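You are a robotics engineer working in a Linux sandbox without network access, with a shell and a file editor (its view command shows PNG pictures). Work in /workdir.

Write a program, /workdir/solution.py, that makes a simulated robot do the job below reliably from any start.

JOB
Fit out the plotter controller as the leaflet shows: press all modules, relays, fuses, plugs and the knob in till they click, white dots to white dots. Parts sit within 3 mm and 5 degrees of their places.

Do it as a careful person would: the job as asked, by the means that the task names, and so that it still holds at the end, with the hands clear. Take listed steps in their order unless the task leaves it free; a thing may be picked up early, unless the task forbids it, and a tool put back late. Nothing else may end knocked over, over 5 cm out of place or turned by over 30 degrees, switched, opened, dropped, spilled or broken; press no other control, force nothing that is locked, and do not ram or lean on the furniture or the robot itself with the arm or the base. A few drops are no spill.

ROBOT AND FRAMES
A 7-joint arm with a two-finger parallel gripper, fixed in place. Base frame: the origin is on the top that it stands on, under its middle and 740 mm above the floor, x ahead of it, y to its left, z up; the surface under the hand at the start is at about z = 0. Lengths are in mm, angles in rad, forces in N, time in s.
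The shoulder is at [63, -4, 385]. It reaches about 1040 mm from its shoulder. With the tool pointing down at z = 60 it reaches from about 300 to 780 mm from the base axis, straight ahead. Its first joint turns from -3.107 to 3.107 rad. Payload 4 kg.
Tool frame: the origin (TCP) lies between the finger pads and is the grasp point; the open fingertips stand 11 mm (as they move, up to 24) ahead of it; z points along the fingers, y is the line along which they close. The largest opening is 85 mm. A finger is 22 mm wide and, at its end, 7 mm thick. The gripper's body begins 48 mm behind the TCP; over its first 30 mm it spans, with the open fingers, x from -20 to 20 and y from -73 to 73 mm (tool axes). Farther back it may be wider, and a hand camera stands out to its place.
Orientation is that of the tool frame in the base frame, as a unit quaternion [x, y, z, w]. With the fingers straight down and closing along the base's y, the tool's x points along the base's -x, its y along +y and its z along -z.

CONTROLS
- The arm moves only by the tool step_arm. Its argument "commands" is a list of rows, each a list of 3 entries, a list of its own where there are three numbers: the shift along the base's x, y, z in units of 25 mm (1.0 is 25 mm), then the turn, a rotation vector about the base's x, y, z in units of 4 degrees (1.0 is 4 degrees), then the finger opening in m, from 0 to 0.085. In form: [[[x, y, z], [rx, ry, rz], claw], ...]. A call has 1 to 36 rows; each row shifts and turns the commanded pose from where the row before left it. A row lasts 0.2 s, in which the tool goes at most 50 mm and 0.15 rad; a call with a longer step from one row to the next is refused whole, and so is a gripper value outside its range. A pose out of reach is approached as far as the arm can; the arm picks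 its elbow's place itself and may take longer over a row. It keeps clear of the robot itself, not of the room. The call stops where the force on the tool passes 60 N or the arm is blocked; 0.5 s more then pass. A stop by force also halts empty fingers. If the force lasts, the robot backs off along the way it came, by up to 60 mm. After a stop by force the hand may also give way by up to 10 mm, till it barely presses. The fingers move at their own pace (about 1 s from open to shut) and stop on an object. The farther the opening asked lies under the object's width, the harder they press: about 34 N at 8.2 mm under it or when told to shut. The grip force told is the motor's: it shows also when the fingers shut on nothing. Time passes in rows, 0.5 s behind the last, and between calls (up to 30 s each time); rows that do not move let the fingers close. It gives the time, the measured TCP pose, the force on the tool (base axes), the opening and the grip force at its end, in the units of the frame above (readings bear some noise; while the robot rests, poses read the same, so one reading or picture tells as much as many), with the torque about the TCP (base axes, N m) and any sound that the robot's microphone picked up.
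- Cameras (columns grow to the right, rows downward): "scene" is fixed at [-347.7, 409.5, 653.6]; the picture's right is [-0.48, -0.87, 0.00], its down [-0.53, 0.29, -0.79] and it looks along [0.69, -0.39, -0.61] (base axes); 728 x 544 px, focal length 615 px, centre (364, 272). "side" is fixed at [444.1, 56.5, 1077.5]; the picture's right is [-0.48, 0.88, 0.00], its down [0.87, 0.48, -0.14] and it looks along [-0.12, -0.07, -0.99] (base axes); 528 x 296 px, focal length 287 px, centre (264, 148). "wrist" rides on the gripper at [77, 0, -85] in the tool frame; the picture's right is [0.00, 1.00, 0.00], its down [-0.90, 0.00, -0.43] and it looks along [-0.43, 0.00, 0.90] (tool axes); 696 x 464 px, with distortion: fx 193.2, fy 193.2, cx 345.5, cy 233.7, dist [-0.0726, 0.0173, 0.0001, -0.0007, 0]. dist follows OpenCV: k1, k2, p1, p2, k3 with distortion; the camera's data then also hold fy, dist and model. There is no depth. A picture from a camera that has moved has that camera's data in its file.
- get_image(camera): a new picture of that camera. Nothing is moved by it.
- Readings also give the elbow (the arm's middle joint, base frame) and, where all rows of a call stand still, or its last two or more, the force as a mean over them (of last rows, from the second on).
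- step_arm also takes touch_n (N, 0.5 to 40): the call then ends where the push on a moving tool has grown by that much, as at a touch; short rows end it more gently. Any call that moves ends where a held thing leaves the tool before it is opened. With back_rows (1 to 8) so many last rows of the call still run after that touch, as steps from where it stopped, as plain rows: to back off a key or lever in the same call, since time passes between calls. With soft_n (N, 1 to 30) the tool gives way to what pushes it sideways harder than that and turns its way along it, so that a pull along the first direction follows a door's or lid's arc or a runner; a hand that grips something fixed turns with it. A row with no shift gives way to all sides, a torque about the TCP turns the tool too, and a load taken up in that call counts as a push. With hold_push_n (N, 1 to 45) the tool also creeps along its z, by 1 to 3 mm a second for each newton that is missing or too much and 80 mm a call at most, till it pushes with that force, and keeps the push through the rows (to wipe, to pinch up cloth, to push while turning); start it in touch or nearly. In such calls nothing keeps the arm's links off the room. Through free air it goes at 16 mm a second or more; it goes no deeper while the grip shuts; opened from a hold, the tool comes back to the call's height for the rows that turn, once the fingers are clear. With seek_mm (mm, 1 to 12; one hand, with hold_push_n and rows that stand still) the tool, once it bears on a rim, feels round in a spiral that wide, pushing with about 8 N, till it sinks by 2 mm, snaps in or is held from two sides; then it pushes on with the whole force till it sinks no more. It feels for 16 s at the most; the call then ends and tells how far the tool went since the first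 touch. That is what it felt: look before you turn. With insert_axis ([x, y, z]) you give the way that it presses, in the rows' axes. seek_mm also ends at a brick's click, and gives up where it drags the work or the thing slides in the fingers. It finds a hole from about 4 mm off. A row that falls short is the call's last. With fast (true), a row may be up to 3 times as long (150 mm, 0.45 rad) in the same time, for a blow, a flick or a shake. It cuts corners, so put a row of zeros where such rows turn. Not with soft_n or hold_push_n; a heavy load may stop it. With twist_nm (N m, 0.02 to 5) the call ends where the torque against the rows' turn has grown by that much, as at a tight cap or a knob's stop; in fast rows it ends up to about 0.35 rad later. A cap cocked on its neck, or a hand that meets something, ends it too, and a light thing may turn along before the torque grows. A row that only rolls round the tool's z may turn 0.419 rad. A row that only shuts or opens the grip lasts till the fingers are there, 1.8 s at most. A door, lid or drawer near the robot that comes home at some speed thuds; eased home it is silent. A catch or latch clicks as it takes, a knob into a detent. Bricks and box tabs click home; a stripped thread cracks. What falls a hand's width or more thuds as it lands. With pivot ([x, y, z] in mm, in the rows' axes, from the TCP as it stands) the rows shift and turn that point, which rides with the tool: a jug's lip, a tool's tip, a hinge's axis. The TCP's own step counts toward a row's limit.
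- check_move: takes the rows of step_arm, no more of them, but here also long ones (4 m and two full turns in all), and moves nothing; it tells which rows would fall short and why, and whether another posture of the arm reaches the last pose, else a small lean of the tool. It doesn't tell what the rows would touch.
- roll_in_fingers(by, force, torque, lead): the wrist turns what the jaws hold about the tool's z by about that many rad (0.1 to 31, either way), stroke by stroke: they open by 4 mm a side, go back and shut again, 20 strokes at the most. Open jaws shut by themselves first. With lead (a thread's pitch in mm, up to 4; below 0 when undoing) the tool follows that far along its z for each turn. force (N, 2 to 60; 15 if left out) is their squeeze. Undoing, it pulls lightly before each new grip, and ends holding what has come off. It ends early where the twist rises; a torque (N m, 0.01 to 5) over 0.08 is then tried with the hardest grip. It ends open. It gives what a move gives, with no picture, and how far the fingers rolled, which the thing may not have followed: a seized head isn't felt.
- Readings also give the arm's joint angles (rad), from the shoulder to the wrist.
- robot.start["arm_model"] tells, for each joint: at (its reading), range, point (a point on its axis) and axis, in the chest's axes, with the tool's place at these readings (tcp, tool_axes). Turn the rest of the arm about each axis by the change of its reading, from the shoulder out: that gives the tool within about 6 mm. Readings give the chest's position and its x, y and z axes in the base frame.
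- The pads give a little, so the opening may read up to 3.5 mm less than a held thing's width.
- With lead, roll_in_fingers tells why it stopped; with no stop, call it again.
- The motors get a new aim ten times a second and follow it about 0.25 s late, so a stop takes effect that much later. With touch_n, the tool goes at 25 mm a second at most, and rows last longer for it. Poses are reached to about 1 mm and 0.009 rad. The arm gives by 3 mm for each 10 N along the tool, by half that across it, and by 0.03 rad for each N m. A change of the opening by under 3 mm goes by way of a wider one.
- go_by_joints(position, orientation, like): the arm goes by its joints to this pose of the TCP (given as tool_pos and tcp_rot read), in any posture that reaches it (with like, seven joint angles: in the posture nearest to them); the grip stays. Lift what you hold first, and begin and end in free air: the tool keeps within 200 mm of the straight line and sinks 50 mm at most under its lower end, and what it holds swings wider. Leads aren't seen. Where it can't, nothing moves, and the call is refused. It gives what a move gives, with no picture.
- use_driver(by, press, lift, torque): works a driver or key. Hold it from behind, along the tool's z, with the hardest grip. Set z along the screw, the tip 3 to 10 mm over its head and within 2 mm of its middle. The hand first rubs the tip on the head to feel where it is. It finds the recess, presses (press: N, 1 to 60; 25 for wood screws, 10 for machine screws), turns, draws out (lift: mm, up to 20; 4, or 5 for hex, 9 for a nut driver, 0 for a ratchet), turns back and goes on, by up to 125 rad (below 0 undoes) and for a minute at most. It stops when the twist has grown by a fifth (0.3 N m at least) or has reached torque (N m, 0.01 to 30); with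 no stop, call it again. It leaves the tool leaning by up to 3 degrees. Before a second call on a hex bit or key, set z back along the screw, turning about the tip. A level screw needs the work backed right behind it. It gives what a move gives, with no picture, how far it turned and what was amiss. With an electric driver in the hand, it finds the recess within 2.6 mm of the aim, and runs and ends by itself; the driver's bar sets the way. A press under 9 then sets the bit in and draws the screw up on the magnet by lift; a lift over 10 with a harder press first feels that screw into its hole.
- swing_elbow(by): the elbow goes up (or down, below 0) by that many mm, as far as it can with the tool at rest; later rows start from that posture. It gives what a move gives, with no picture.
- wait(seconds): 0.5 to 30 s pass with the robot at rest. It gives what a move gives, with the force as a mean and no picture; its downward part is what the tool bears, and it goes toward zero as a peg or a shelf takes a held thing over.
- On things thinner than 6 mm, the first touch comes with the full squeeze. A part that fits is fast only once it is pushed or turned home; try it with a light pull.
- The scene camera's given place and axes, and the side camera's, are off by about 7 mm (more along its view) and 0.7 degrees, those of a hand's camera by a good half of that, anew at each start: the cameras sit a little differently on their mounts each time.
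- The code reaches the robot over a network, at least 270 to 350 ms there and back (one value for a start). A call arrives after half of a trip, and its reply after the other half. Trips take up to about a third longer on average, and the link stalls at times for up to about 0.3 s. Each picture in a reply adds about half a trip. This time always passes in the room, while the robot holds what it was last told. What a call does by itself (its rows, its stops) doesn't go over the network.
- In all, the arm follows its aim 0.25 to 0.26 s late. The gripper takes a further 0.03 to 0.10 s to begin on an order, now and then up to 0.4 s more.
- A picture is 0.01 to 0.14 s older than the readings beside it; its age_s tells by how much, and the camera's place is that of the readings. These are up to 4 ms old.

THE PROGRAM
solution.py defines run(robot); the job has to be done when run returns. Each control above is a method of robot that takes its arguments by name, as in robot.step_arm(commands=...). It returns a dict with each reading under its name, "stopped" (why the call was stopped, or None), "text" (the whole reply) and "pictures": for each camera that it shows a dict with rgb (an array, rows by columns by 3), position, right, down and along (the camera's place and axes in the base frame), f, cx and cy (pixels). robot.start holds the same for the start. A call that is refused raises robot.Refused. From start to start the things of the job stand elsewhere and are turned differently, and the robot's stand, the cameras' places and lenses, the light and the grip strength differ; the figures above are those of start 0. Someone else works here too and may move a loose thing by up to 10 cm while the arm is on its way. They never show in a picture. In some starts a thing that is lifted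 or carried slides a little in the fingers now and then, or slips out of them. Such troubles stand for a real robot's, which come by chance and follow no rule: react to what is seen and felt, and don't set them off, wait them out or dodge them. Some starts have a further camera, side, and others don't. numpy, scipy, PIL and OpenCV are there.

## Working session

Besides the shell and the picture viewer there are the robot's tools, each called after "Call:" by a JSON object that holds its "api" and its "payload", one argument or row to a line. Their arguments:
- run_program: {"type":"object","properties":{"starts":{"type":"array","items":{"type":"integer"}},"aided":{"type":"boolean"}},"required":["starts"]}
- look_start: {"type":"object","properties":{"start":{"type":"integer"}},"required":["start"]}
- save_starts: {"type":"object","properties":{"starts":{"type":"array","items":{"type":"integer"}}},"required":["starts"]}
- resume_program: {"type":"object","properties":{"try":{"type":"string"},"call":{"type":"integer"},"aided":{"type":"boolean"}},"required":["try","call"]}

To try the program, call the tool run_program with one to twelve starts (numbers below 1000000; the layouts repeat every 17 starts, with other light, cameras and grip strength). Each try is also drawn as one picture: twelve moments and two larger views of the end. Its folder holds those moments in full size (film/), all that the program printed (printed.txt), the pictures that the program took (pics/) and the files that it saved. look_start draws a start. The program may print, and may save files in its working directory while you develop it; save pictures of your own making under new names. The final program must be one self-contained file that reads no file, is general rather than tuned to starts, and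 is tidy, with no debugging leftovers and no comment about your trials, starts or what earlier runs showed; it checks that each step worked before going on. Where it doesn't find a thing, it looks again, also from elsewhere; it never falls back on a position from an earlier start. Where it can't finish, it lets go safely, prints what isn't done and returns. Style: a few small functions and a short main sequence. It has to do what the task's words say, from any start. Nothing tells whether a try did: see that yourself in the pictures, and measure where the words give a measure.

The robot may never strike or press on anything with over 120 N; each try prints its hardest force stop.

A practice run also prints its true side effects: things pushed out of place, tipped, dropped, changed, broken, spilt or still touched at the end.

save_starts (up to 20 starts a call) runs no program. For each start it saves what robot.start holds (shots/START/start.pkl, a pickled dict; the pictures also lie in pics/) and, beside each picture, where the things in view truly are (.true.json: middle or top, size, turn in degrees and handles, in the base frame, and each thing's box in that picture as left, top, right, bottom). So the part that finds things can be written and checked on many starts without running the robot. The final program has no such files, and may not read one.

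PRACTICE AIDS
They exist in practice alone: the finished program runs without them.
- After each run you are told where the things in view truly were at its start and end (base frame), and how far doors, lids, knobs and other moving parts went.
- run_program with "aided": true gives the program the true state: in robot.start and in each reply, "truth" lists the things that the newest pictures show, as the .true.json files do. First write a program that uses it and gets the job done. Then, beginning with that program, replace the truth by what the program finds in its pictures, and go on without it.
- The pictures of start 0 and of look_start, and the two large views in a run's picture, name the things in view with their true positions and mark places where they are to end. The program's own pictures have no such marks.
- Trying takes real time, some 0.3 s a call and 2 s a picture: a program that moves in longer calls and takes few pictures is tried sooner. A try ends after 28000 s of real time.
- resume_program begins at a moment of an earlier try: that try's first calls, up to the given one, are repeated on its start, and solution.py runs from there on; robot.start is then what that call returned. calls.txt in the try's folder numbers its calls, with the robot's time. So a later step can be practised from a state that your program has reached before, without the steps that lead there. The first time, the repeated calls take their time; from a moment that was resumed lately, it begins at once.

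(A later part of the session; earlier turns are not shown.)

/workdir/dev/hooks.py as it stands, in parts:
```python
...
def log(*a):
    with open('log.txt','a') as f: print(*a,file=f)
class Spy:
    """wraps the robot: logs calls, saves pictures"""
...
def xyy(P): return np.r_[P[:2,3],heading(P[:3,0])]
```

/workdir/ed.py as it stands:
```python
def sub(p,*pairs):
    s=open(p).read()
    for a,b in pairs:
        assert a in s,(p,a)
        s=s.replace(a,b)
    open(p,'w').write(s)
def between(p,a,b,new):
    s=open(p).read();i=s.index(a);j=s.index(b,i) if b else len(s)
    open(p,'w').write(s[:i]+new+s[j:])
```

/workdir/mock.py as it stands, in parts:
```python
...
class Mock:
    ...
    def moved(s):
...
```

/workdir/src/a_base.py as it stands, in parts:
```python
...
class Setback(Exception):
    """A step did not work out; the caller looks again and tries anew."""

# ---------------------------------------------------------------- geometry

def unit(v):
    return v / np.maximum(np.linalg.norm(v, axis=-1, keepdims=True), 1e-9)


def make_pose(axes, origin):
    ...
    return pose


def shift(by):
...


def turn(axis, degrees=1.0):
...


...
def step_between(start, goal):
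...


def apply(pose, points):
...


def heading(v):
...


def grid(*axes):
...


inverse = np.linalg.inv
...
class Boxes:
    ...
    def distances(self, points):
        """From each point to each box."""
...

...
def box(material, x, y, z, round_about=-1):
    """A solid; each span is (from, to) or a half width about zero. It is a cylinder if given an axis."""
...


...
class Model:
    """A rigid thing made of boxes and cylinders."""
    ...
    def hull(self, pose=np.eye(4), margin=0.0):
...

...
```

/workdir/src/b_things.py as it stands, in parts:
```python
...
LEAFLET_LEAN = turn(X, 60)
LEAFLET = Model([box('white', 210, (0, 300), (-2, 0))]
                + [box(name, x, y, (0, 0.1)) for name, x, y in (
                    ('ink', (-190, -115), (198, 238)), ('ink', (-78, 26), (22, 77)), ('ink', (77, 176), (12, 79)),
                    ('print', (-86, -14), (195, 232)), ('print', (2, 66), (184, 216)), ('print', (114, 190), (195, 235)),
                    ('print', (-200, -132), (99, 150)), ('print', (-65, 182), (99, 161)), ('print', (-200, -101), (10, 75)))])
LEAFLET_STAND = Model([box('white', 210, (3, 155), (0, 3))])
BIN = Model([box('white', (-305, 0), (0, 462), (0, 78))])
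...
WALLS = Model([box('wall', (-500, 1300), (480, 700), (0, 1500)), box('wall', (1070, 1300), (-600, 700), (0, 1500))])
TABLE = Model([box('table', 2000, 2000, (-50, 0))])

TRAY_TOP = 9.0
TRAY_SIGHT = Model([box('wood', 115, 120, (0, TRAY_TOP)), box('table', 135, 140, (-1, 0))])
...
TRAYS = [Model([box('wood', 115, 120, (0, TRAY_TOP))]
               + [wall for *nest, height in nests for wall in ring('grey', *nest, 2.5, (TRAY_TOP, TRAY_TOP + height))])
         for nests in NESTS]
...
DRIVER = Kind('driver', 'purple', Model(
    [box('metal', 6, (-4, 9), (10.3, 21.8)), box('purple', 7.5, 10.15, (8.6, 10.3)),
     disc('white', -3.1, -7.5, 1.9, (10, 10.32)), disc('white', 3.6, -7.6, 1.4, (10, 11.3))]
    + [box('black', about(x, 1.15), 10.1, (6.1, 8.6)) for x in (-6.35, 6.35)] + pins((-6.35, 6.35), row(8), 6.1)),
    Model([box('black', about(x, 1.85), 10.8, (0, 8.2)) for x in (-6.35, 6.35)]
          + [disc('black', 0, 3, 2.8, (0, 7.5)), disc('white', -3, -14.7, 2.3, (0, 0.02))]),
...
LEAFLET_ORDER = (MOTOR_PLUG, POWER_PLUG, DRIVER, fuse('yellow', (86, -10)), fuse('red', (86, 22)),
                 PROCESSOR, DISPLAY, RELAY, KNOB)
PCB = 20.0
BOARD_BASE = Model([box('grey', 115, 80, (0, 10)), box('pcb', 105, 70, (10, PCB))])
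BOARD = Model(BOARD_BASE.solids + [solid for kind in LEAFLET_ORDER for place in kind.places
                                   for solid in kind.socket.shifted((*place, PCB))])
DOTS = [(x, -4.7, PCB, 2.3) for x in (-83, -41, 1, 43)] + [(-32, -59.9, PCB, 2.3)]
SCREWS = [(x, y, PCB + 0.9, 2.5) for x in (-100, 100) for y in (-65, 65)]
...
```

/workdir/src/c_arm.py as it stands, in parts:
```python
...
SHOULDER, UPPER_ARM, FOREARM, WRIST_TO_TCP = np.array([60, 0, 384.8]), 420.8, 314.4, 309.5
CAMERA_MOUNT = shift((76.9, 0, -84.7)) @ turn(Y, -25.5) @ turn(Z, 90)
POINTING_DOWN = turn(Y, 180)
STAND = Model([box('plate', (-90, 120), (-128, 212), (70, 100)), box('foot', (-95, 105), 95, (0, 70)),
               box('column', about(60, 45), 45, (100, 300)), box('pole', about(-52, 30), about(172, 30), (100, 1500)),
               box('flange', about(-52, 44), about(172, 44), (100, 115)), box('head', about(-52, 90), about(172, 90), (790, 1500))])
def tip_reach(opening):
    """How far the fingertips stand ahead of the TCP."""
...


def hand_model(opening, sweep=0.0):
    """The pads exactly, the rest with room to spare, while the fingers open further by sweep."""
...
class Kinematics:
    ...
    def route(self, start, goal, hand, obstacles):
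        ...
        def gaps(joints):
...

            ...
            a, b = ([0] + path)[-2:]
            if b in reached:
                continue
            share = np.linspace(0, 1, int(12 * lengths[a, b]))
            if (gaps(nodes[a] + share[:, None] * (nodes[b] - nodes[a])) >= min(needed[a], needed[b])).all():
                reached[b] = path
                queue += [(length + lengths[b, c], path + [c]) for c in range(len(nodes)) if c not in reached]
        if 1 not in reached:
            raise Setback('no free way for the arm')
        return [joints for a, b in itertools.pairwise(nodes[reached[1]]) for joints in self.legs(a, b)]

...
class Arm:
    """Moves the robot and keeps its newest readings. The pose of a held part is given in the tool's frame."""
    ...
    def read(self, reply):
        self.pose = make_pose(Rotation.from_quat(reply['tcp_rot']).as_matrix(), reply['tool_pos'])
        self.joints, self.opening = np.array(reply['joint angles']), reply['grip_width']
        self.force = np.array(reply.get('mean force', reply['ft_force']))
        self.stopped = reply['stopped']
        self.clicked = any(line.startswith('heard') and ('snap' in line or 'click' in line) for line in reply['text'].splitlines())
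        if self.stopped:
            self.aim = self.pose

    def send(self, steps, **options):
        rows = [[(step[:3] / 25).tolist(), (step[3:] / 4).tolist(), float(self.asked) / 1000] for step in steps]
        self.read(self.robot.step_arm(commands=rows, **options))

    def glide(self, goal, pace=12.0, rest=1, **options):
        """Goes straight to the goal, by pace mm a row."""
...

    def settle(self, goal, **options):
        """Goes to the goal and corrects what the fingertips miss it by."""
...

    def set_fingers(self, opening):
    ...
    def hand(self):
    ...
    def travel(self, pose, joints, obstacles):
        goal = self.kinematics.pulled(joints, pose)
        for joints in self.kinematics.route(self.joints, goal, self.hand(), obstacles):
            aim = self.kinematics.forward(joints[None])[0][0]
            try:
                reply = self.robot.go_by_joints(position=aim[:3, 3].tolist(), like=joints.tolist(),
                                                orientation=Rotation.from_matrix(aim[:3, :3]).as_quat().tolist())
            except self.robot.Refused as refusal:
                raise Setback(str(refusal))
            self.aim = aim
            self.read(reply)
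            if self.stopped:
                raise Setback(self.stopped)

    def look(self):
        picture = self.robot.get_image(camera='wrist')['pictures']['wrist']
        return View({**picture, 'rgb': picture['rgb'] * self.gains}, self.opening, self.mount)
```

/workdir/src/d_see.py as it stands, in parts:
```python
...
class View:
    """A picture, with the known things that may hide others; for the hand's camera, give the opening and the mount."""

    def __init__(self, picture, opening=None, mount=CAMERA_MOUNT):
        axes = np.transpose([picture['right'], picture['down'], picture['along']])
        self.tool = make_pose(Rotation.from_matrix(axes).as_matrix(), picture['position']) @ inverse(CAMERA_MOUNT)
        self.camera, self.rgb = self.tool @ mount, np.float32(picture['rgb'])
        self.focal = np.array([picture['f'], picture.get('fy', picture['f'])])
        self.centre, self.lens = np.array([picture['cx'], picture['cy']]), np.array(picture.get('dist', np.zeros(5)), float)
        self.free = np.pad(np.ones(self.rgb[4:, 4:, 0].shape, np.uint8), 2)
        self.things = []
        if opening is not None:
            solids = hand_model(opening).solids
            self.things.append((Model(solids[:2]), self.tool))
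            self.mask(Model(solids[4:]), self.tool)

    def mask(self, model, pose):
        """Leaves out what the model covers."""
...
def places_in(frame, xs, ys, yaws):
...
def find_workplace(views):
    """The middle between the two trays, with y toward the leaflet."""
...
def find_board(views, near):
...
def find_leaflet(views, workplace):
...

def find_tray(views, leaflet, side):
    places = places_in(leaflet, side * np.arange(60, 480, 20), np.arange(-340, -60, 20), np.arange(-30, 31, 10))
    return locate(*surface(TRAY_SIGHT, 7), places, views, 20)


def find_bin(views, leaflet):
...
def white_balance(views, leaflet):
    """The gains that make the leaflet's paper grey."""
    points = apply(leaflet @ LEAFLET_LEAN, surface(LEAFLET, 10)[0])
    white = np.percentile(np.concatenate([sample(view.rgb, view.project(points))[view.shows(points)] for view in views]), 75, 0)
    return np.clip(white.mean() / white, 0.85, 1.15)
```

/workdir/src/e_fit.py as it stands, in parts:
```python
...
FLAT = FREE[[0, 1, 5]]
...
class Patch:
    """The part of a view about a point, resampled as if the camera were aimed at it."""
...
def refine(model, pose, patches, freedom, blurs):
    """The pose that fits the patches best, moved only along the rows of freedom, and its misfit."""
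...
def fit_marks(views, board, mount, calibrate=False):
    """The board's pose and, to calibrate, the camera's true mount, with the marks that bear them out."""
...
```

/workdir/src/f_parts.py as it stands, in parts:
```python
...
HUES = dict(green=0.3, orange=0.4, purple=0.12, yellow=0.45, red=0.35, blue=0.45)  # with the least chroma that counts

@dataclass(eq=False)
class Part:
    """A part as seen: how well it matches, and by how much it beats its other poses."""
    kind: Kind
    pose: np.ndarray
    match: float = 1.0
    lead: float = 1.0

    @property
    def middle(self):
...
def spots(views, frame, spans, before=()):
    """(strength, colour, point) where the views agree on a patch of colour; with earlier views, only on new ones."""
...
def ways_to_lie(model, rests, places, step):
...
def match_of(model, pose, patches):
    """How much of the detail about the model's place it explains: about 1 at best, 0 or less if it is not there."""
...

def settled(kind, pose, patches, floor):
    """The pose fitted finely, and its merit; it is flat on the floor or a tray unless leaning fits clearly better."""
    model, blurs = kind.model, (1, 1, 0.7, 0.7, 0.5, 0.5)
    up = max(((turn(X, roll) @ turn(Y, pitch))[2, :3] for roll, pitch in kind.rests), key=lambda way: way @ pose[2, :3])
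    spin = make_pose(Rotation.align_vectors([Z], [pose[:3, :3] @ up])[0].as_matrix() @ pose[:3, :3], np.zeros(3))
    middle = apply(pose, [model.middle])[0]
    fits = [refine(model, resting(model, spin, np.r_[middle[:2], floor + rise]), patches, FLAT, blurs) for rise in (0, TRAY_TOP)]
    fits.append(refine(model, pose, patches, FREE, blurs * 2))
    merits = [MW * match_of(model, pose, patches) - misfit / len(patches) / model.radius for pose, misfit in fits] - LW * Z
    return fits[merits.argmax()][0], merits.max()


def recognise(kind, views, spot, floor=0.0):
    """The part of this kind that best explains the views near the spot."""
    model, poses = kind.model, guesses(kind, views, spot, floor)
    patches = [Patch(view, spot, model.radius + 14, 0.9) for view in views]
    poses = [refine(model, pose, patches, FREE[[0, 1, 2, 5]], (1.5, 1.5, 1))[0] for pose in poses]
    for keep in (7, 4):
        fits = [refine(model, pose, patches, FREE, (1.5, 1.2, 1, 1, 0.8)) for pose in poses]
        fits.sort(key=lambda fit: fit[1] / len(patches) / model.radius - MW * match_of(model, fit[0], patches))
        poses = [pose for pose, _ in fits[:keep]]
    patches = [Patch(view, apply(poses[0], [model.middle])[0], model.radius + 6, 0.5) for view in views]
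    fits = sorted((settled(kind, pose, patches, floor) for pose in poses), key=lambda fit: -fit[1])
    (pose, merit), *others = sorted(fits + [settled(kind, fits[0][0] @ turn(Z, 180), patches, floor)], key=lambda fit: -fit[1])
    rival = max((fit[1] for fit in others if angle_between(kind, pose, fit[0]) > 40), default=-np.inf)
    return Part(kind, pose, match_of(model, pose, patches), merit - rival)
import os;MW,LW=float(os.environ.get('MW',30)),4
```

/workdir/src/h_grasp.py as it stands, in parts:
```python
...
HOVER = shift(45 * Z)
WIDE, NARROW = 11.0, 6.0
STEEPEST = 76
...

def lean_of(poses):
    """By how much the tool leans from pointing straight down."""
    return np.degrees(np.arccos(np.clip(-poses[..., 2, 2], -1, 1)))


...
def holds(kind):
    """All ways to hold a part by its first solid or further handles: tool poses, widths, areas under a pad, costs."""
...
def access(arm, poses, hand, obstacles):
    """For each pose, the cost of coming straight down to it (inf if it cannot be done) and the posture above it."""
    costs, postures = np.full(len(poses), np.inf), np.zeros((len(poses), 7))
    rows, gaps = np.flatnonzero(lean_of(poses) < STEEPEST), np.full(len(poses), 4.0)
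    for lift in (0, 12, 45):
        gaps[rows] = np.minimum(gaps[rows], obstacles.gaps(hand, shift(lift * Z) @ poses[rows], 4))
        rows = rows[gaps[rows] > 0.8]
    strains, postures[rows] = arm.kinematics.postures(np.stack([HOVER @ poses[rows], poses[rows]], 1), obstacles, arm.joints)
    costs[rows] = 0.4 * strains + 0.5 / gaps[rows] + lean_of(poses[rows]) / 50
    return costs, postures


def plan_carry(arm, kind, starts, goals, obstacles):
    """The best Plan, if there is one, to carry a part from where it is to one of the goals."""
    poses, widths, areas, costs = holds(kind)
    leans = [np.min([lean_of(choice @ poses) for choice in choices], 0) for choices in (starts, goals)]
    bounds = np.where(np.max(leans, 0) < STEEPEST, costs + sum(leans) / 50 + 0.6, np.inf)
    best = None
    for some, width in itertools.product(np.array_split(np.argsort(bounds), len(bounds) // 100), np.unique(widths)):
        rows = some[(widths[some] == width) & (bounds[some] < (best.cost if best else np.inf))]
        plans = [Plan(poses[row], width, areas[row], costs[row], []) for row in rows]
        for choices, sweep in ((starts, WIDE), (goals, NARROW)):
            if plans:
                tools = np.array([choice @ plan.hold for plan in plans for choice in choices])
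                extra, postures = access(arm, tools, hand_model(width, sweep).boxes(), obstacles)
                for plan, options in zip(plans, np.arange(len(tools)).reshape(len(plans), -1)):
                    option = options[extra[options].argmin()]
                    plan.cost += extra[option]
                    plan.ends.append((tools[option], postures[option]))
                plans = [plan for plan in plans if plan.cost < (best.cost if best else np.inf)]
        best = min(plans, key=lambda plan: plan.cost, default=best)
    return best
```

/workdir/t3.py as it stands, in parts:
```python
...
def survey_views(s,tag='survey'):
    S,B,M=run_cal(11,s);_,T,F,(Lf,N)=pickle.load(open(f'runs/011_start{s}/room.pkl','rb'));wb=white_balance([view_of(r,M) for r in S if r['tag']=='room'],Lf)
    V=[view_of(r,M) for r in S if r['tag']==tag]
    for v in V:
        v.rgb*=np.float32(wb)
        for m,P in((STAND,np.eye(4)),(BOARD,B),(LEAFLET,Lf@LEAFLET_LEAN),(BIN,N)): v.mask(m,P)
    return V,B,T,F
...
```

```bash
cd /workdir && python3 - <<'E'
from ed import *
sub('src/f_parts.py',("import os;MW,LW=float(os.environ.get('MW',30)),4\n",""),
("""def settled(kind""",'''def merit(model, pose, misfit, patches):
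    return 30 * match_of(model, pose, patches) - misfit / len(patches) / model.radius


def settled(kind'''),
("[MW * match_of(model, pose, patches) - misfit / len(patches) / model.radius for pose, misfit in fits] - LW * Z","np.array([merit(model, *fit, patches) for fit in fits]) - (0, 0, 4)"),
("""        fits.sort(key=lambda fit: fit[1] / len(patches) / model.radius - MW * match_of(model, fit[0], patches))
        poses = [pose for pose, _ in fits[:keep]]
""","""        poses = [pose for pose, _ in sorted(fits, key=lambda fit: -merit(model, *fit, patches))[:keep]]
"""),
("""    (pose, merit), *others = sorted(fits + [settled(kind, fits[0][0] @ turn(Z, 180), patches, floor)], key=lambda fit: -fit[1])
""","""    fits += [settled(kind, fits[0][0] @ turn(Z, spin), patches, floor) for spin in (0, 180)]
    (pose, best), *others = sorted(fits, key=lambda fit: -fit[1])
"""),("merit - rival","best - rival"))
sub('src/e_fit.py',("MOM=0.6\n",""),("MOM *","0.6 *"))
E
cat > src/g_bench.py <<'E'


# ---------------------------------------------------------------- the bench and what is on it

class Bench:
    """What is known about the workplace, and the ways to look at it. Its frame starts at the bin and at the leaflet."""

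    def __init__(self, arm):
        self.arm, self.loose, self.fitted, self.trays = arm, [], [], []
        self.furniture, self.board, self.frame = [], None, None
        self.unseen = TABLE.boxes(shift(290 * Z))
        self.board_views, self.last_seen = [], None

    def things(self, without=None):
        """The models and poses of what lies on the table."""
        things = [(part.kind.model, part.pose) for part in self.loose + self.fitted if part is not without]
        return things + list(zip(TRAYS, self.trays)) + ([] if self.board is None else [(BOARD, self.board)])

    def obstacles(self, without=None, margin=1.0):
        boxes = STAND.boxes() + TABLE.boxes()
        for model, pose in self.furniture:
            boxes += model.hull(pose, 6) if model is LEAFLET else model.boxes(pose, (4, 4, 1))
        for model, pose in self.things(without):
            boxes += model.boxes(pose, 0 if model is BOARD else margin * (1 - np.abs(pose[2, :3])))
        return boxes

    def look(self, without=None):
        view = self.arm.look()
        view.things += self.things(without)
        view.mask(STAND, np.eye(4))
        return view

    def look_at(self, target, distance, slant, earlier=()):
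        """A view of the target from about that far and that slant, and from another side than the earlier views."""
        arm, solid = self.arm, self.obstacles()
        obstacles = solid + self.unseen
        yaw, tilt, bearing, zenith, stretch = grid(range(0, 360, 20), (-35, -20, 0, 20), (-90, -40, 0, 40, 90, 180),
                                                   (10, 25, 40, 55), (1, 1.25, 1.6, 2.1, 3)).T
        toward = (turn(Z, yaw + bearing) @ turn(Y, -zenith))[:, :3, 2]
        axes = (turn(Z, yaw) @ turn(Y, tilt) @ POINTING_DOWN)[:, :3, :3]
        eyes = target + distance * stretch[:, None] * toward
        poses = make_pose(axes, eyes - axes @ arm.mount[:3, 3])
        right, down, along = np.einsum('ni,nij->jn', -toward, axes @ arm.mount[:3, :3])
        costs = 4 * np.log(stretch) + np.abs(zenith - slant) / 25 + np.abs(bearing) / 200
        for view in earlier:
            costs += 4 * np.exp(-(np.linalg.norm(toward - unit(view.camera[:3, 3] - target), axis=1) * 45 / slant) ** 2)
        rows = np.flatnonzero((np.abs(right) < 0.7 * along) & (down > -0.75 * along) & (down < 0.02 * along))
        for some in np.array_split(rows[np.argsort(costs[rows])], 25):
            sight = target + np.linspace(0.3, 1, 15)[:, None, None] * (eyes[some] - target)
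            some = some[(obstacles.gaps(arm.hand(), poses[some], 15) >= 15) & (solid.distances(sight).min((0, 2)) > 8)]
            strains, postures = arm.kinematics.postures(poses[some, None], obstacles, arm.joints)
            total = costs[some] + strains + 0.5 * np.abs(postures - arm.joints).max(1)
            for best in np.argsort(total)[:min(2, np.isfinite(total).sum())]:
                with contextlib.suppress(NoWay):
                    arm.travel(poses[some[best]], postures[best], obstacles)
                    return self.look()
        raise NoWay('no place to look from')

    def look_over(self, targets, distance, slant, vary=False):
        """Views of those targets that can be seen; with vary, each from another side."""
        views = []
        for target in targets:
            with contextlib.suppress(NoWay):
                views.append(self.look_at(target, distance, slant, views if vary else ()))
        if not views:
            raise NoWay('no place to look from')
        return views

    def place_furniture(self, views, workplace):
        leaflet = find_leaflet(views, workplace)
        corner = find_bin(views, leaflet)
        self.frame = leaflet @ shift(apply(inverse(leaflet), [corner[:3, 3]])[0] * X)
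        self.furniture = [(LEAFLET, leaflet @ LEAFLET_LEAN), (LEAFLET_STAND, leaflet), (BIN, corner),
                          (WALLS, make_pose(leaflet[:3, :3], corner[:3, 3]))]
        self.trays = [find_tray(views, workplace, side) for side in (-1, 1)]

    def explore(self):
        """Finds the furniture, the trays and the board, and calibrates the hand's camera on the board's marks."""
        arm = self.arm
        views = [View(arm.robot.start['pictures']['scene']), arm.look()]
        arm.glide(shift((360 - arm.pose[2, 3]) * Z) @ arm.aim, pace=30)
        workplace = find_workplace(views + [arm.look()])
        self.furniture = [(WALLS, workplace @ shift((-450, -180, 0)))]
        views = self.look_over(apply(workplace, [-280 * X, 280 * X, 0 * X]), 450, 10)
        self.board = find_board(views, workplace)
        self.place_furniture(views, workplace)
        self.unseen = TABLE.boxes(shift(30 * Z))
        self.board_views = self.look_over(apply(self.board, BOARD_SIGHTS), 140, 30, vary=True)
        board, mount, marks = fit_marks(self.board_views, self.board, arm.mount, calibrate=True)
        if len(marks) < 30:
            raise Setback('the board was not found')
        self.board, arm.mount, gains = board, mount, white_balance(views, self.furniture[0][1])
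        for view in views + self.board_views:
            view.camera, view.rgb = view.tool @ mount, view.rgb * gains
        arm.gains = arm.gains * gains
        self.place_furniture(views, workplace)

    def check_board(self, view):
        """Makes sure of the board's pose, looking further if this view does not bear it out; tells whether it did."""
        board, _, marks = fit_marks([view], self.board, self.arm.mount)
        if len(marks) >= 5 and np.abs(apply(board, marks) - apply(self.board, marks)).max() < 1.2:
            return True
        views = self.look_over(apply(self.board, BOARD_SIGHTS[::2]), 170, 20, vary=True)
        board, _, marks = fit_marks(views, self.board, self.arm.mount)
        if len(marks) < 14:
            board, _, marks = fit_marks(views, find_board(views, self.board), self.arm.mount)
        if len(marks) < 14:
            raise Setback('the board was not found')
        for part in self.fitted:
            part.pose = board @ inverse(self.board) @ part.pose
        self.board = board
        return False

    def missing(self, colour):
        known = [part.kind for part in self.loose + self.fitted]
        return [kind for kind in LEAFLET_ORDER if kind.colour == colour and known.count(kind) < len(kind.places)]

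    def is_taken(self, spot, colour):
        """Whether a known part accounts for that colour at the spot."""
        return any(part.kind.model.hull(part.pose).distances(spot)[0] < (9 if colour in (part.kind.colour, 'black') else -2)
                   for part in self.loose + self.fitted)

    def inspect(self, spot, colour):
        """Looks closely at a spot of that colour, from more sides while in doubt, and notes the part that is there."""
        floor = PCB if BOARD_BASE.hull(self.board).distances(spot * (1, 1, 0) + 10 * Z)[0] < -5 else 0
        views = self.look_over([spot] * 3, 100, 35, vary=True)
        if not floor:
            for view in views:
                view.mask(BOARD, self.board)
            closer = spots(views, shift(spot * (1, 1, 0)), ((-60, 61), (-60, 61), (4, 21)))
            spot = min((point for _, hue, point in closer if hue == colour and np.linalg.norm(point - spot) < 28),
                       key=lambda point: np.linalg.norm(point - spot), default=spot)
        kinds = [kind for kind in LEAFLET_ORDER if kind.colour == colour]
        part = max((recognise(kind, views, spot, floor) for kind in kinds), key=lambda part: part.match)
        while len(views) < 5 and part.match > 0.35 and (part.match < 0.6 or part.lead < 3):
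            views.append(self.look_at(part.middle, 100, 45, views))
            part = recognise(part.kind, views, part.middle, floor)
        if part.match > 0.5 and part.kind in self.missing(colour) and not self.is_taken(part.middle, None):
            self.loose.append(part)

    def follow_up(self, found, colours):
        for colour in colours:
            for spot in [spot for _, hue, spot in found if hue == colour and not self.is_taken(spot, colour)][:7]:
                if self.missing(colour) and not self.is_taken(spot, colour):
                    with contextlib.suppress(NoWay):
                        self.inspect(spot, colour)

    def search_table(self, colours, targets=None):
        views = self.look_over(apply(self.frame, SURVEY) if targets is None else targets, 250, 15)
        for number, (model, tray) in enumerate(zip(TRAYS, self.trays)):
            patches = [Patch(view, tray[:3, 3], 220, 2) for view in views if np.linalg.norm((view.camera - tray)[:3, 3]) < 380]
            if len(patches) > 1:
                self.trays[number] = refine(model, tray, patches, FLAT, (3, 3, 2, 2, 2, 2))[0]
        for view, (model, pose) in itertools.product(views, self.furniture + [(BOARD_SHADE, self.board)]):
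            view.mask(model, pose)
        self.follow_up(spots(views, self.frame, ((0, 1070), (-520, 170), (4, 21))), colours)

    def search_board(self, colour):
        """Looks for a part that fell onto the board, from the places where it was seen empty."""
        views = []
        for earlier in self.board_views:
            self.arm.travel(earlier.tool, earlier.joints, self.obstacles() + self.unseen)
            views.append(self.look())
            for part in self.fitted:
                views[-1].mask(part.kind.model, part.pose)
        self.follow_up(spots(views, self.board, ((-140, 141), (-105, 106), (12, 45)), self.board_views), [colour])

    def search(self, kind):
        """Looks for a part that is not accounted for: where one was last seen, on the board, then everywhere."""
        self.arm.set_fingers(85)
        if self.last_seen is not None:
            self.search_table([kind.colour], [self.last_seen * (1, 1, 0) + step for step in (60 * X, 60 * Y, -40 * (X + Y))])
        if kind in self.missing(kind.colour):
            self.search_board(kind.colour)
        if kind in self.missing(kind.colour):
            self.search_table([kind.colour], apply(self.frame, SURVEY + np.random.uniform(-70, 70, 3) * (1, 1, 0)))

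    def free_spots(self):
        """Open places on the table or a tray, where the hand can lean any way."""
        areas = [apply(self.frame, grid(range(60, 1000, 15), range(-460, 0, 15), [0]))]
        areas += [apply(tray, grid(range(-85, 86, 15), range(-90, 91, 15), [TRAY_TOP])) for tray in self.trays]
        room = np.concatenate([self.obstacles().above(area[0, 2] + 1).distances(area).min(1) for area in areas])
        points = np.concatenate(areas)
        scores = (np.minimum(room, 60) + np.minimum(self.obstacles().above(50).distances(points).min(1), 200) / 5
                  - np.abs(np.hypot(*(points - SHOULDER)[:, :2].T) - 480) / 6
                  - np.linalg.norm(points - self.arm.pose[:3, 3], axis=1) / 40)
        best = points[scores.argmax()]
        return [best, points[(scores - 100 * (np.linalg.norm(points - best, axis=1) < 150)).argmax()]]

    def seats(self, kind):
        """The poses in which a part of this kind may still be fitted."""
        poses = [self.board @ shift((*place, PCB + kind.seat)) for place in kind.places]
        return [pose @ turn(Z, spin) for pose in poses for spin in kind.spins
                if all(np.linalg.norm((part.pose - pose)[:3, 3]) > 8 for part in self.fitted)]
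E
python3 - <<'E'
from ed import *
sub('src/a_base.py',('''

# ---------------------------------------------------------------- geometry''','''

class NoWay(Setback):
    """The arm cannot get there."""


# ---------------------------------------------------------------- geometry'''))
sub('src/c_arm.py',("raise Setback('no free way","raise NoWay('no free way"),("raise Setback(str(refusal))","raise NoWay(str(refusal))"),
 ("""        return View({**picture, 'rgb': picture['rgb'] * self.gains}, self.opening, self.mount)""","""        return View({**picture, 'rgb': picture['rgb'] * self.gains}, self.opening, self.mount, self.joints)"""))
sub('src/d_see.py',("opening=None, mount=CAMERA_MOUNT):","opening=None, mount=CAMERA_MOUNT, joints=None):"),("self.things = []","self.things, self.joints = [], joints"),
 ("""def find_tray(views, leaflet, side):
    places = places_in(leaflet, side * np.arange(60, 480, 20), np.arange(-340, -60, 20), np.arange(-30, 31, 10))""","""def find_tray(views, workplace, side):
    places = places_in(workplace, side * np.arange(140, 400, 20), range(-120, 121, 20), range(-20, 21, 10))"""),
 ("apply(leaflet @ LEAFLET_LEAN, surface","apply(leaflet, surface"),("return np.clip(white.mean() / white, 0.85, 1.15)","return np.float32(np.clip(white.mean() / white, 0.85, 1.15))"))
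sub('src/b_things.py',("DOTS = [","BOARD_SHADE = Model(BOARD_BASE.solids + [box('pcb', 101, (-57, 61), (PCB, 45))])\nBOARD_SIGHTS = [(x, y, PCB) for x, y in ((-70, 40), (70, 40), (70, -40), (-70, -40), (0, 0))]\nDOTS = ["),
 ("TRAY_TOP = 9.0","SURVEY = np.array([(130 + 240 * i, -200 + 140 * side * (-1) ** i, 0) for i in range(4) for side in (1, -1)])\n\nTRAY_TOP = 9.0"),("(-50, 0))])\n\nSURVEY","(-50, 0))])\nSURVEY"))
between('src/h_grasp.py','@dataclass\nclass Plan','def lean_of','''@dataclass
class Grasp:
    """The tool's pose in the part's frame, and the part's width between the pads."""
    hold: np.ndarray
    width: float


''')
between('src/h_grasp.py','def plan_carry',None,'''def choose_grasp(arm, part, goals, obstacles, firm=False):
    """The best Grasp, if there is one, to carry the part to one of the goals; a firm one will do for pressing it in."""
    poses, widths, areas, costs = holds(part.kind)
    ends = (part.pose @ turn(Z, part.kind.spins), WIDE), (np.reshape(goals, (-1, 4, 4)), NARROW)
    first, last = (lean_of(choices[:, 2, :3] @ poses[:, :3, 2].T).min(0, initial=180) for choices, _ in ends)
    usable = (first < STEEPEST) & ((last < 32) & (areas > 35) if firm else last < STEEPEST)
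    bounds = np.where(usable, costs + (first + last) / 50 + 0.6, np.inf)
    best, least = None, np.inf
    for some, width in itertools.product(np.array_split(np.argsort(bounds), len(bounds) // 60), np.unique(widths)):
        rows = some[(widths[some] == width) & (bounds[some] < least)]
        totals = costs[rows]
        for choices, sweep in ends:
            if len(rows):
                extra, _ = access(arm, (choices @ poses[rows, None]).reshape(-1, 4, 4), hand_model(width, sweep).boxes(), obstacles)
                totals = totals + extra.reshape(len(rows), -1).min(1)
                rows, totals = rows[totals < least], totals[totals < least]
        if len(rows):
            best, least = Grasp(poses[rows[totals.argmin()]], width), totals.min()
    return best


def lay_bys(bench, kind, obstacles):
    """Lists of poses to put a part down in for a new grasp, from the most useful to the least."""
    model, places = kind.model, bench.free_spots()
    sides = [rest for rest in kind.rests if sum(rest) % 180]
    if (0, 0) in kind.rests:
        yield ways_to_lie(model, [(0, 0)], places, 30)
        lean, lying = 52.5, np.array(ways_to_lie(model, sides, places, 30))
    else:
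        # A fuse cannot stand. Lying on top of a fitted driver, it can be taken from the side with the whole of the pads.
        tops = [apply(part.pose, [(0, 2.5, 21.8)])[0] for part in bench.fitted if part.kind is DRIVER] or places
        lean, lying = 67.5, np.array(ways_to_lie(model, sides, tops, 15)) @ shift(-2.7 * Z)
    tools = (shift(apply(lying, [model.spans[0].mean(1)])[:, 0] + 5 * Z) @ turn(Z, heading(lying[:, :3, 2]))
             @ turn(Y, lean) @ POINTING_DOWN @ shift(-22 * Z))
    yield lying[np.isfinite(access(bench.arm, tools, hand_model(np.ptp(model.spans[0, 0]), WIDE).boxes(), obstacles)[0])]
    yield ways_to_lie(model, sides, places, 30)
    yield ways_to_lie(model, [(180, 0)], places, 30)
''')
sub('src/h_grasp.py',('''def lean_of(poses):
    """By how much the tool leans from pointing straight down."""
    return np.degrees(np.arccos(np.clip(-poses[..., 2, 2], -1, 1)))''','''def lean_of(rise):
    """By how much the tool leans from pointing straight down, for the upward part of its z."""
    return np.degrees(np.arccos(np.clip(-rise, -1, 1)))'''),("lean_of(poses) <","lean_of(poses[:, 2, 2]) <"),("lean_of(poses[rows])","lean_of(poses[rows, 2, 2])"))
for f in ('ev1.py','t3.py','t2.py'):
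    s=open(f).read().replace("[3][0])","[3][0]@LEAFLET_LEAN)").replace("=='room'],Lf)","=='room'],Lf@LEAFLET_LEAN)");open(f,'w').write(s)
E
cat > src/i_job.py <<'E'


# ---------------------------------------------------------------- handling the parts

class Fitter:
    """Picks parts up, puts them down and presses them in."""

    def __init__(self, bench):
        self.bench, self.arm, self.grasp, self.margin = bench, bench.arm, None, 1.0

    def hover(self, choices, sweep, without=None):
        """Takes the hand above the handiest of the part's poses, and returns that pose."""
        obstacles, tools = self.bench.obstacles(without, self.margin), np.reshape(choices, (-1, 4, 4)) @ self.grasp.hold
        costs, postures = access(self.arm, tools, hand_model(self.grasp.width, sweep).boxes(), obstacles)
        for best in np.argsort(costs)[:min(4, np.isfinite(costs).sum())]:
            with contextlib.suppress(NoWay):
                self.arm.travel(HOVER @ tools[best], postures[best], self.bench.obstacles() + self.bench.unseen)
                return choices[best]
        raise NoWay('the place is out of reach')

    def pick_up(self, part, grasp):
        arm, bench, model, self.grasp = self.arm, self.bench, part.kind.model, grasp
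        arm.set_fingers(grasp.width + WIDE)
        pose = self.hover(part.pose @ turn(Z, part.kind.spins), WIDE, part)
        bench.loose.remove(part)
        arm.glide(shift(25 * Z) @ pose @ grasp.hold, touch_n=6)
        patches = [Patch(bench.look(), part.middle, model.radius + 8, 0.5)]
        found = Part(part.kind, refine(model, pose, patches, FLAT[:2], (1.5, 1, 1, 0.7, 0.7, 0.5))[0])
        if match_of(model, found.pose, patches) < 0.35 or np.linalg.norm(found.middle - part.middle) > 3:
            raise Setback(f'the {part.kind.name} is no longer where it was')
        pose = shift((found.middle - part.middle) / 2) @ pose
        arm.settle(pose @ grasp.hold, touch_n=6)
        if np.linalg.norm(step_between(arm.pose, pose @ grasp.hold)[:3]) > 2:
            raise Setback('the fingers met something')
        arm.set_fingers(0)
        if not -3.5 < arm.opening - grasp.width < 2.2:
            raise Setback('the fingers did not close on the part')
        planned = inverse(grasp.hold)
        miss = apply(inverse(arm.pose) @ pose, [model.middle]) - apply(planned, [model.middle])
        arm.held = Part(part.kind, shift(miss[0] * (1, 0, 1)) @ planned)
        arm.glide(HOVER @ arm.aim)

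    def let_go(self):
        arm = self.arm
        arm.held = None
        if arm.asked == 0:
            arm.set_fingers(max(arm.opening - 0.5, self.grasp.width) + NARROW)
        arm.glide(HOVER @ arm.aim)

    def put_down(self, goals):
        arm, part = self.arm, self.arm.held
        pose = self.hover(goals, NARROW)
        arm.settle(shift(8 * Z) @ pose @ inverse(part.pose), touch_n=6)
        arm.glide(shift(-10 * Z) @ arm.aim, pace=0.8, touch_n=2.5)
        miss = step_between(pose, arm.pose @ part.pose)[:3]
        self.bench.loose.append(Part(part.kind, shift(miss * (1, 1, 0)) @ pose))
        self.let_go()

    def press_in(self):
        arm, bench, part = self.arm, self.bench, self.arm.held
        seat = self.hover(bench.seats(part.kind), NARROW)
        if not bench.check_board(bench.look()):
            seat = self.hover(bench.seats(part.kind), NARROW)
        stroke = part.kind.socket.high[2] - part.kind.seat + 3
        above = shift(stroke * Z) @ seat @ inverse(part.pose)
        arm.settle(above, touch_n=8)
        arm.glide(shift(-(stroke + 9) * Z) @ arm.aim, pace=1.0, touch_n=20)
        if not arm.clicked:
            arm.glide(shift(4 * Z) @ arm.aim)
            arm.send([np.zeros(6)] * 20, hold_push_n=22, seek_mm=5, insert_axis=[0, 0, -1])
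        if not arm.clicked:
            raise Setback(f'the {part.kind.name} did not click')
        bench.fitted.append(Part(part.kind, seat))
        self.let_go()

    def recover(self):
        """After a setback: gets the hand empty and clear."""
        self.bench.last_seen = self.arm.pose[:3, 3]
        if self.arm.held:
            self.arm.glide(HOVER @ self.arm.aim)
            for goals in lay_bys(self.bench, self.arm.held.kind, self.bench.obstacles()):
                with contextlib.suppress(NoWay):
                    return self.put_down(goals)
        self.let_go()

    def advance(self, part):
        """Fits the part or, if no grasp allows that, moves it to where it is easier to take."""
        obstacles = self.bench.obstacles(part, self.margin)
        if grasp := choose_grasp(self.arm, part, self.bench.seats(part.kind), obstacles, firm=True):
            self.pick_up(part, grasp)
            return self.press_in()
        for goals in lay_bys(self.bench, part.kind, obstacles):
            if grasp := choose_grasp(self.arm, part, goals, obstacles):
                self.pick_up(part, grasp)
                return self.put_down(goals)
        self.bench.loose.insert(0, self.bench.loose.pop(self.bench.loose.index(part)))
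        raise NoWay(f'no way to grasp the {part.kind.name}')

    def fit_all(self, kind):
        """Fills the sockets of this kind, as far as it can."""
        bench = self.bench
        for _ in range(8 + 4 * len(kind.places)):
            if not bench.seats(kind):
                return
            try:
                if kind in bench.missing(kind.colour):
                    bench.search(kind)
                parts = [part for part in bench.loose if part.kind is kind]
                if not parts:
                    return
                self.advance(parts[-1])
            except Setback as setback:
                print(setback)
                with contextlib.suppress(Setback):
                    self.recover()


def run(robot):
    bench = Bench(Arm(robot))
    fitter = Fitter(bench)
    bench.explore()
    bench.search_table([*HUES, 'black'])
    for kind in LEAFLET_ORDER:
        fitter.fit_all(kind)
    bench.arm.glide(shift(80 * Z) @ bench.arm.aim)
    for kind in LEAFLET_ORDER:
        if bench.seats(kind):
            print('Not fitted:', kind.name)
E
python3 - <<'E'
from ed import *
sub('src/c_arm.py',("""            self.aim = self.pose

    def send""","""            self.aim = self.pose
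        if self.held and (self.opening < 2.5 or 'left the tool' in (self.stopped or '')):
            name, self.held = self.held.kind.name, None
            raise Setback(f'the {name} slipped out of the fingers')

    def send"""))
E
cat > dev/trace.py <<'E'
import builtins as _bi
def print(*a): log('!!',*a)
def _wrap(owner,name,before=None,after=None):
    f=getattr(owner,name) if owner else globals()[name]
    def g(*a,**k):
        if before: before(*a,**k)
        t=_time.process_time();r=f(*a,**k)
        if after: after(r,round(_time.process_time()-t,1),*a,**k)
        return r
    setattr(owner,name,g) if owner else globals().__setitem__(name,g)
def _tag(t): SPY.tag=t;log('>>',t)
def _true(p):
    T=[t for t in SPY.truth if 'centre' in t and max(t['size'])<60]
    if not T: return ''
    t=min(T,key=lambda t:np.linalg.norm(t['centre']-p));return f"TRUE {t['name']} {t['centre']} {t['yaw']} {t['tilt']}" if np.linalg.norm(t['centre']-p)<40 else 'TRUE none'
def _desc(p): return f"{p.kind.name} {p.middle.round(1)} yaw {heading(p.pose[:3,0]):.1f} up {p.pose[2,:3]} m {p.match:.2f} lead {p.lead:.1f}"
def _state(b):
    _pk.dump(dict(board=b.board,trays=b.trays,frame=b.frame,furniture=[p for _,p in b.furniture],mount=b.arm.mount,gains=b.arm.gains,held=b.arm.held and (LEAFLET_ORDER.index(b.arm.held.kind),b.arm.held.pose),
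      **{k:[(LEAFLET_ORDER.index(p.kind),p.pose) for p in getattr(b,k)] for k in('loose','fitted')}),open(f'state{SPY.k:04d}.pkl','wb'))
_wrap(Bench,'explore',lambda s:_tag('explore'),lambda r,t,s:(log('board',xyy(s.board),'mount',step_between(CAMERA_MOUNT,s.arm.mount),'frame',xyy(s.frame),s.arm.gains,t),_state(s)))
_wrap(Bench,'search_table',lambda s,c,t=None:_tag('survey'),lambda r,t,s,*a:_state(s))
_wrap(Bench,'search_board',lambda s,c:_tag('boardsearch'))
_wrap(Bench,'inspect',lambda s,p,c:_tag(f'inspect {c} {p.round()}'))
_wrap(None,'recognise',None,lambda r,t,k,v,*a:log('  rec',len(v),_desc(r),t,_true(r.middle)))
_wrap(None,'fit_marks',None,lambda r,t,v,b,*a,**k:log('  marks',len(r[2]),step_between(b,r[0])[[0,1,5]]))
_wrap(None,'choose_grasp',None,lambda r,t,a,p,g,o,firm=False:log('  grasp',firm,len(g),r and (f'{r.width:.1f}',r.hold[:3,2],apply(r.hold,[tip_reach(r.width)*Z])[0]),t))
_wrap(Fitter,'advance',lambda s,p:(_state(s.bench),log('==',_desc(p))))
_wrap(Fitter,'pick_up',lambda s,p,g:_tag('pick '+p.kind.name),lambda r,t,s,p,g:(_state(s.bench),log('  held',s.arm.held.middle)))
_wrap(Fitter,'put_down',lambda s,g:_tag('put'))
_wrap(Fitter,'press_in',lambda s:_tag('press '+s.arm.held.kind.name),lambda r,t,s:log('++ fitted',s.bench.fitted[-1].kind.name))
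def _inhand(r,t,s,*a):
    if s.held and SPY.truth:
        P=s.pose@s.held.pose;m=apply(P,[s.held.kind.model.middle])[0];t=min(SPY.truth,key=lambda t:np.linalg.norm(t['centre']-m)+99*(max(t['size'])>60));d=(t['centre']-m)@s.pose[:3,:3]
        dt=t['tilt']-np.degrees(np.arccos(np.clip(P[2,2],-1,1)))
        if 1.3<np.linalg.norm(d)<22 or abs(dt)>3 and np.linalg.norm(d)<22: log('      SLID',d.round(1),round(dt))
_wrap(Arm,'read',None,_inhand)
_run=run
def run(robot):
    try: _run(Spy(robot))
    except Exception: log('CRASH',_tb.format_exc());raise
    finally: log('cpu',round(_time.process_time()),'real',round(_time.time()-_T0))
E
cat >> mock2.py <<'E'
    def contact(s,touch_n=None,**o):
        if not(s.held and touch_n): return
        k,p=s.held[0]
        for pl in k.places:
            S=s.B@shift((*pl,PCB+k.seat));d=(inverse(S)@p)[:3,3]
            if np.hypot(*d[:2])<1.5 and d[2]<.5: s.snd='heard: snap';s.P=shift(-d[2]*Z)@s.P;s.moved();return 'touch'
    snd=''
    def reply(s,stopped=None,text=''):
        t,s.snd=s.snd,'';return super().reply(stopped,t)
E
cat > mk.sh <<'E'
python3 build.py dev/hooks.py dev/trace.py
E
export OMP_NUM_THREADS=1 OPENBLAS_NUM_THREADS=1; sh mk.sh; (timeout 560 python3 mock.py 7 & timeout 560 python3 mock.py 1; wait); grep -h -e '^!!' -e '^++' -e CRASH tmp/mock7/log.txt tmp/mock1/log.txt | uniq -c
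```

```text
Traceback (most recent call last):
  File "/workdir/solution.py", line 1400, in run
    try: _run(Spy(robot))
         ~~~~^^^^^^^^^^^^
  File "/workdir/solution.py", line 1323, in run
    bench.explore()
    ~~~~~~~~~~~~~^^
  File "/workdir/solution.py", line 1367, in g
    if before: before(*a,**k)
               ~~~~~~^^^^^^^^
  File "/workdir/solution.py", line 1381, in <lambda>
    _wrap(Bench,'explore',lambda s:_tag('explore'),lambda r,t,s:(log('board',xyy(s.board),'mount',step_between(CAMERA_MOUNT,s.arm.mount),'frame',xyy(s.frame),s.arm.gains,t),_state(s)))
                                   ~~~~^^^^^^^^^^^
  File "/workdir/solution.py", line 1372, in _tag
    def _tag(t): SPY.tag=t;log('>>',t)
                           ~~~^^^^^^^^
  File "/workdir/solution.py", line 1336, in log
    with open('log.txt','a') as f: print(*a,file=f)
                                   ~~~~~^^^^^^^^^^^
TypeError: print() got an unexpected keyword argument 'file'

During handling of the above exception, another exception occurred:

Traceback (most recent call last):
  File "/workdir/solution.py", line 1401, in run
    except Exception: log('CRASH',_tb.format_exc());raise
                      ~~~^^^^^^^^^^^^^^^^^^^^^^^^^^
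  File "/workdir/solution.py", line 1336, in log
    with open('log.txt','a') as f: print(*a,file=f)
                                   ~~~~~^^^^^^^^^^^
TypeError: print() got an unexpected keyword argument 'file'

During handling of the above exception, another exception occurred:

Traceback (most recent call last):
  File "/workdir/mock.py", line 61, in <module>
    runpy.run_path('/workdir/solution.py')['run'](m);print(n,'robot time',round(m.t),'cpu',round(time.time()-t),getattr(m,'report',str)())
    ~~~~~~~~~~~~~~~~~~~~~~~~~~~~~~~~~~~~~~~~~~~~~^^^
  File "/workdir/solution.py", line 1402, in run
    finally: log('cpu',round(_time.process_time()),'real',round(_time.time()-_T0))
             ~~~^^^^^^^^^^^^^^^^^^^^^^^^^^^^^^^^^^^^^^^^^^^^^^^^^^^^^^^^^^^^^^^^^^
  File "/workdir/solution.py", line 1336, in log
    with open('log.txt','a') as f: print(*a,file=f)
                                   ~~~~~^^^^^^^^^^^
TypeError: print() got an unexpected keyword argument 'file'
Traceback (most recent call last):
  File "/workdir/solution.py", line 1400, in run
    try: _run(Spy(robot))
         ~~~~^^^^^^^^^^^^
  File "/workdir/solution.py", line 1323, in run
    bench.explore()
    ~~~~~~~~~~~~~^^
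  File "/workdir/solution.py", line 1367, in g
    if before: before(*a,**k)
               ~~~~~~^^^^^^^^
  File "/workdir/solution.py", line 1381, in <lambda>
    _wrap(Bench,'explore',lambda s:_tag('explore'),lambda r,t,s:(log('board',xyy(s.board),'mount',step_between(CAMERA_MOUNT,s.arm.mount),'frame',xyy(s.frame),s.arm.gains,t),_state(s)))
                                   ~~~~^^^^^^^^^^^
  File "/workdir/solution.py", line 1372, in _tag
    def _tag(t): SPY.tag=t;log('>>',t)
                           ~~~^^^^^^^^
  File "/workdir/solution.py", line 1336, in log
    with open('log.txt','a') as f: print(*a,file=f)
                                   ~~~~~^^^^^^^^^^^
TypeError: print() got an unexpected keyword argument 'file'

During handling of the above exception, another exception occurred:

Traceback (most recent call last):
  File "/workdir/solution.py", line 1401, in run
    except Exception: log('CRASH',_tb.format_exc());raise
                      ~~~^^^^^^^^^^^^^^^^^^^^^^^^^^
  File "/workdir/solution.py", line 1336, in log
    with open('log.txt','a') as f: print(*a,file=f)
                                   ~~~~~^^^^^^^^^^^
TypeError: print() got an unexpected keyword argument 'file'

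During handling of the above exception, another exception occurred:

Traceback (most recent call last):
  File "/workdir/mock.py", line 61, in <module>
    runpy.run_path('/workdir/solution.py')['run'](m);print(n,'robot time',round(m.t),'cpu',round(time.time()-t),getattr(m,'report',str)())
    ~~~~~~~~~~~~~~~~~~~~~~~~~~~~~~~~~~~~~~~~~~~~~^^^
  File "/workdir/solution.py", line 1402, in run
    finally: log('cpu',round(_time.process_time()),'real',round(_time.time()-_T0))
             ~~~^^^^^^^^^^^^^^^^^^^^^^^^^^^^^^^^^^^^^^^^^^^^^^^^^^^^^^^^^^^^^^^^^^
  File "/workdir/solution.py", line 1336, in log
    with open('log.txt','a') as f: print(*a,file=f)
                                   ~~~~~^^^^^^^^^^^
TypeError: print() got an unexpected keyword argument 'file'
```

```bash
cd /workdir && sed -i "s/with open('log.txt','a') as f: print(\*a,file=f)/with open('log.txt','a') as f: f.write(' '.join(map(str,a))+'\\\\n')/" dev/hooks.py
cat > mt.sh <<'E'
# usage: sh mt.sh START...   (mock test, two at a time)
export OMP_NUM_THREADS=1 OPENBLAS_NUM_THREADS=1; sh mk.sh
echo "$@" | xargs -n1 -P2 sh -c 'timeout 560 python3 mock.py $0 2>&1 | tail -7; echo "start $0 fitted $(grep -c "^++" tmp/mock$0/log.txt)"; grep "^!!" tmp/mock$0/log.txt | uniq -c | head -12'
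E
sh mt.sh 7 1
```

```text
7 robot time 1142 cpu 298 
start 7 fitted 14
      2 !! the fingers did not close on the part
      1 !! Not fitted: yellow fuse
      1 !! Not fitted: red fuse
1 robot time 1324 cpu 374 
start 1 fitted 14
      2 !! the fingers did not close on the part
      1 !! Not fitted: yellow fuse
      1 !! Not fitted: red fuse
```

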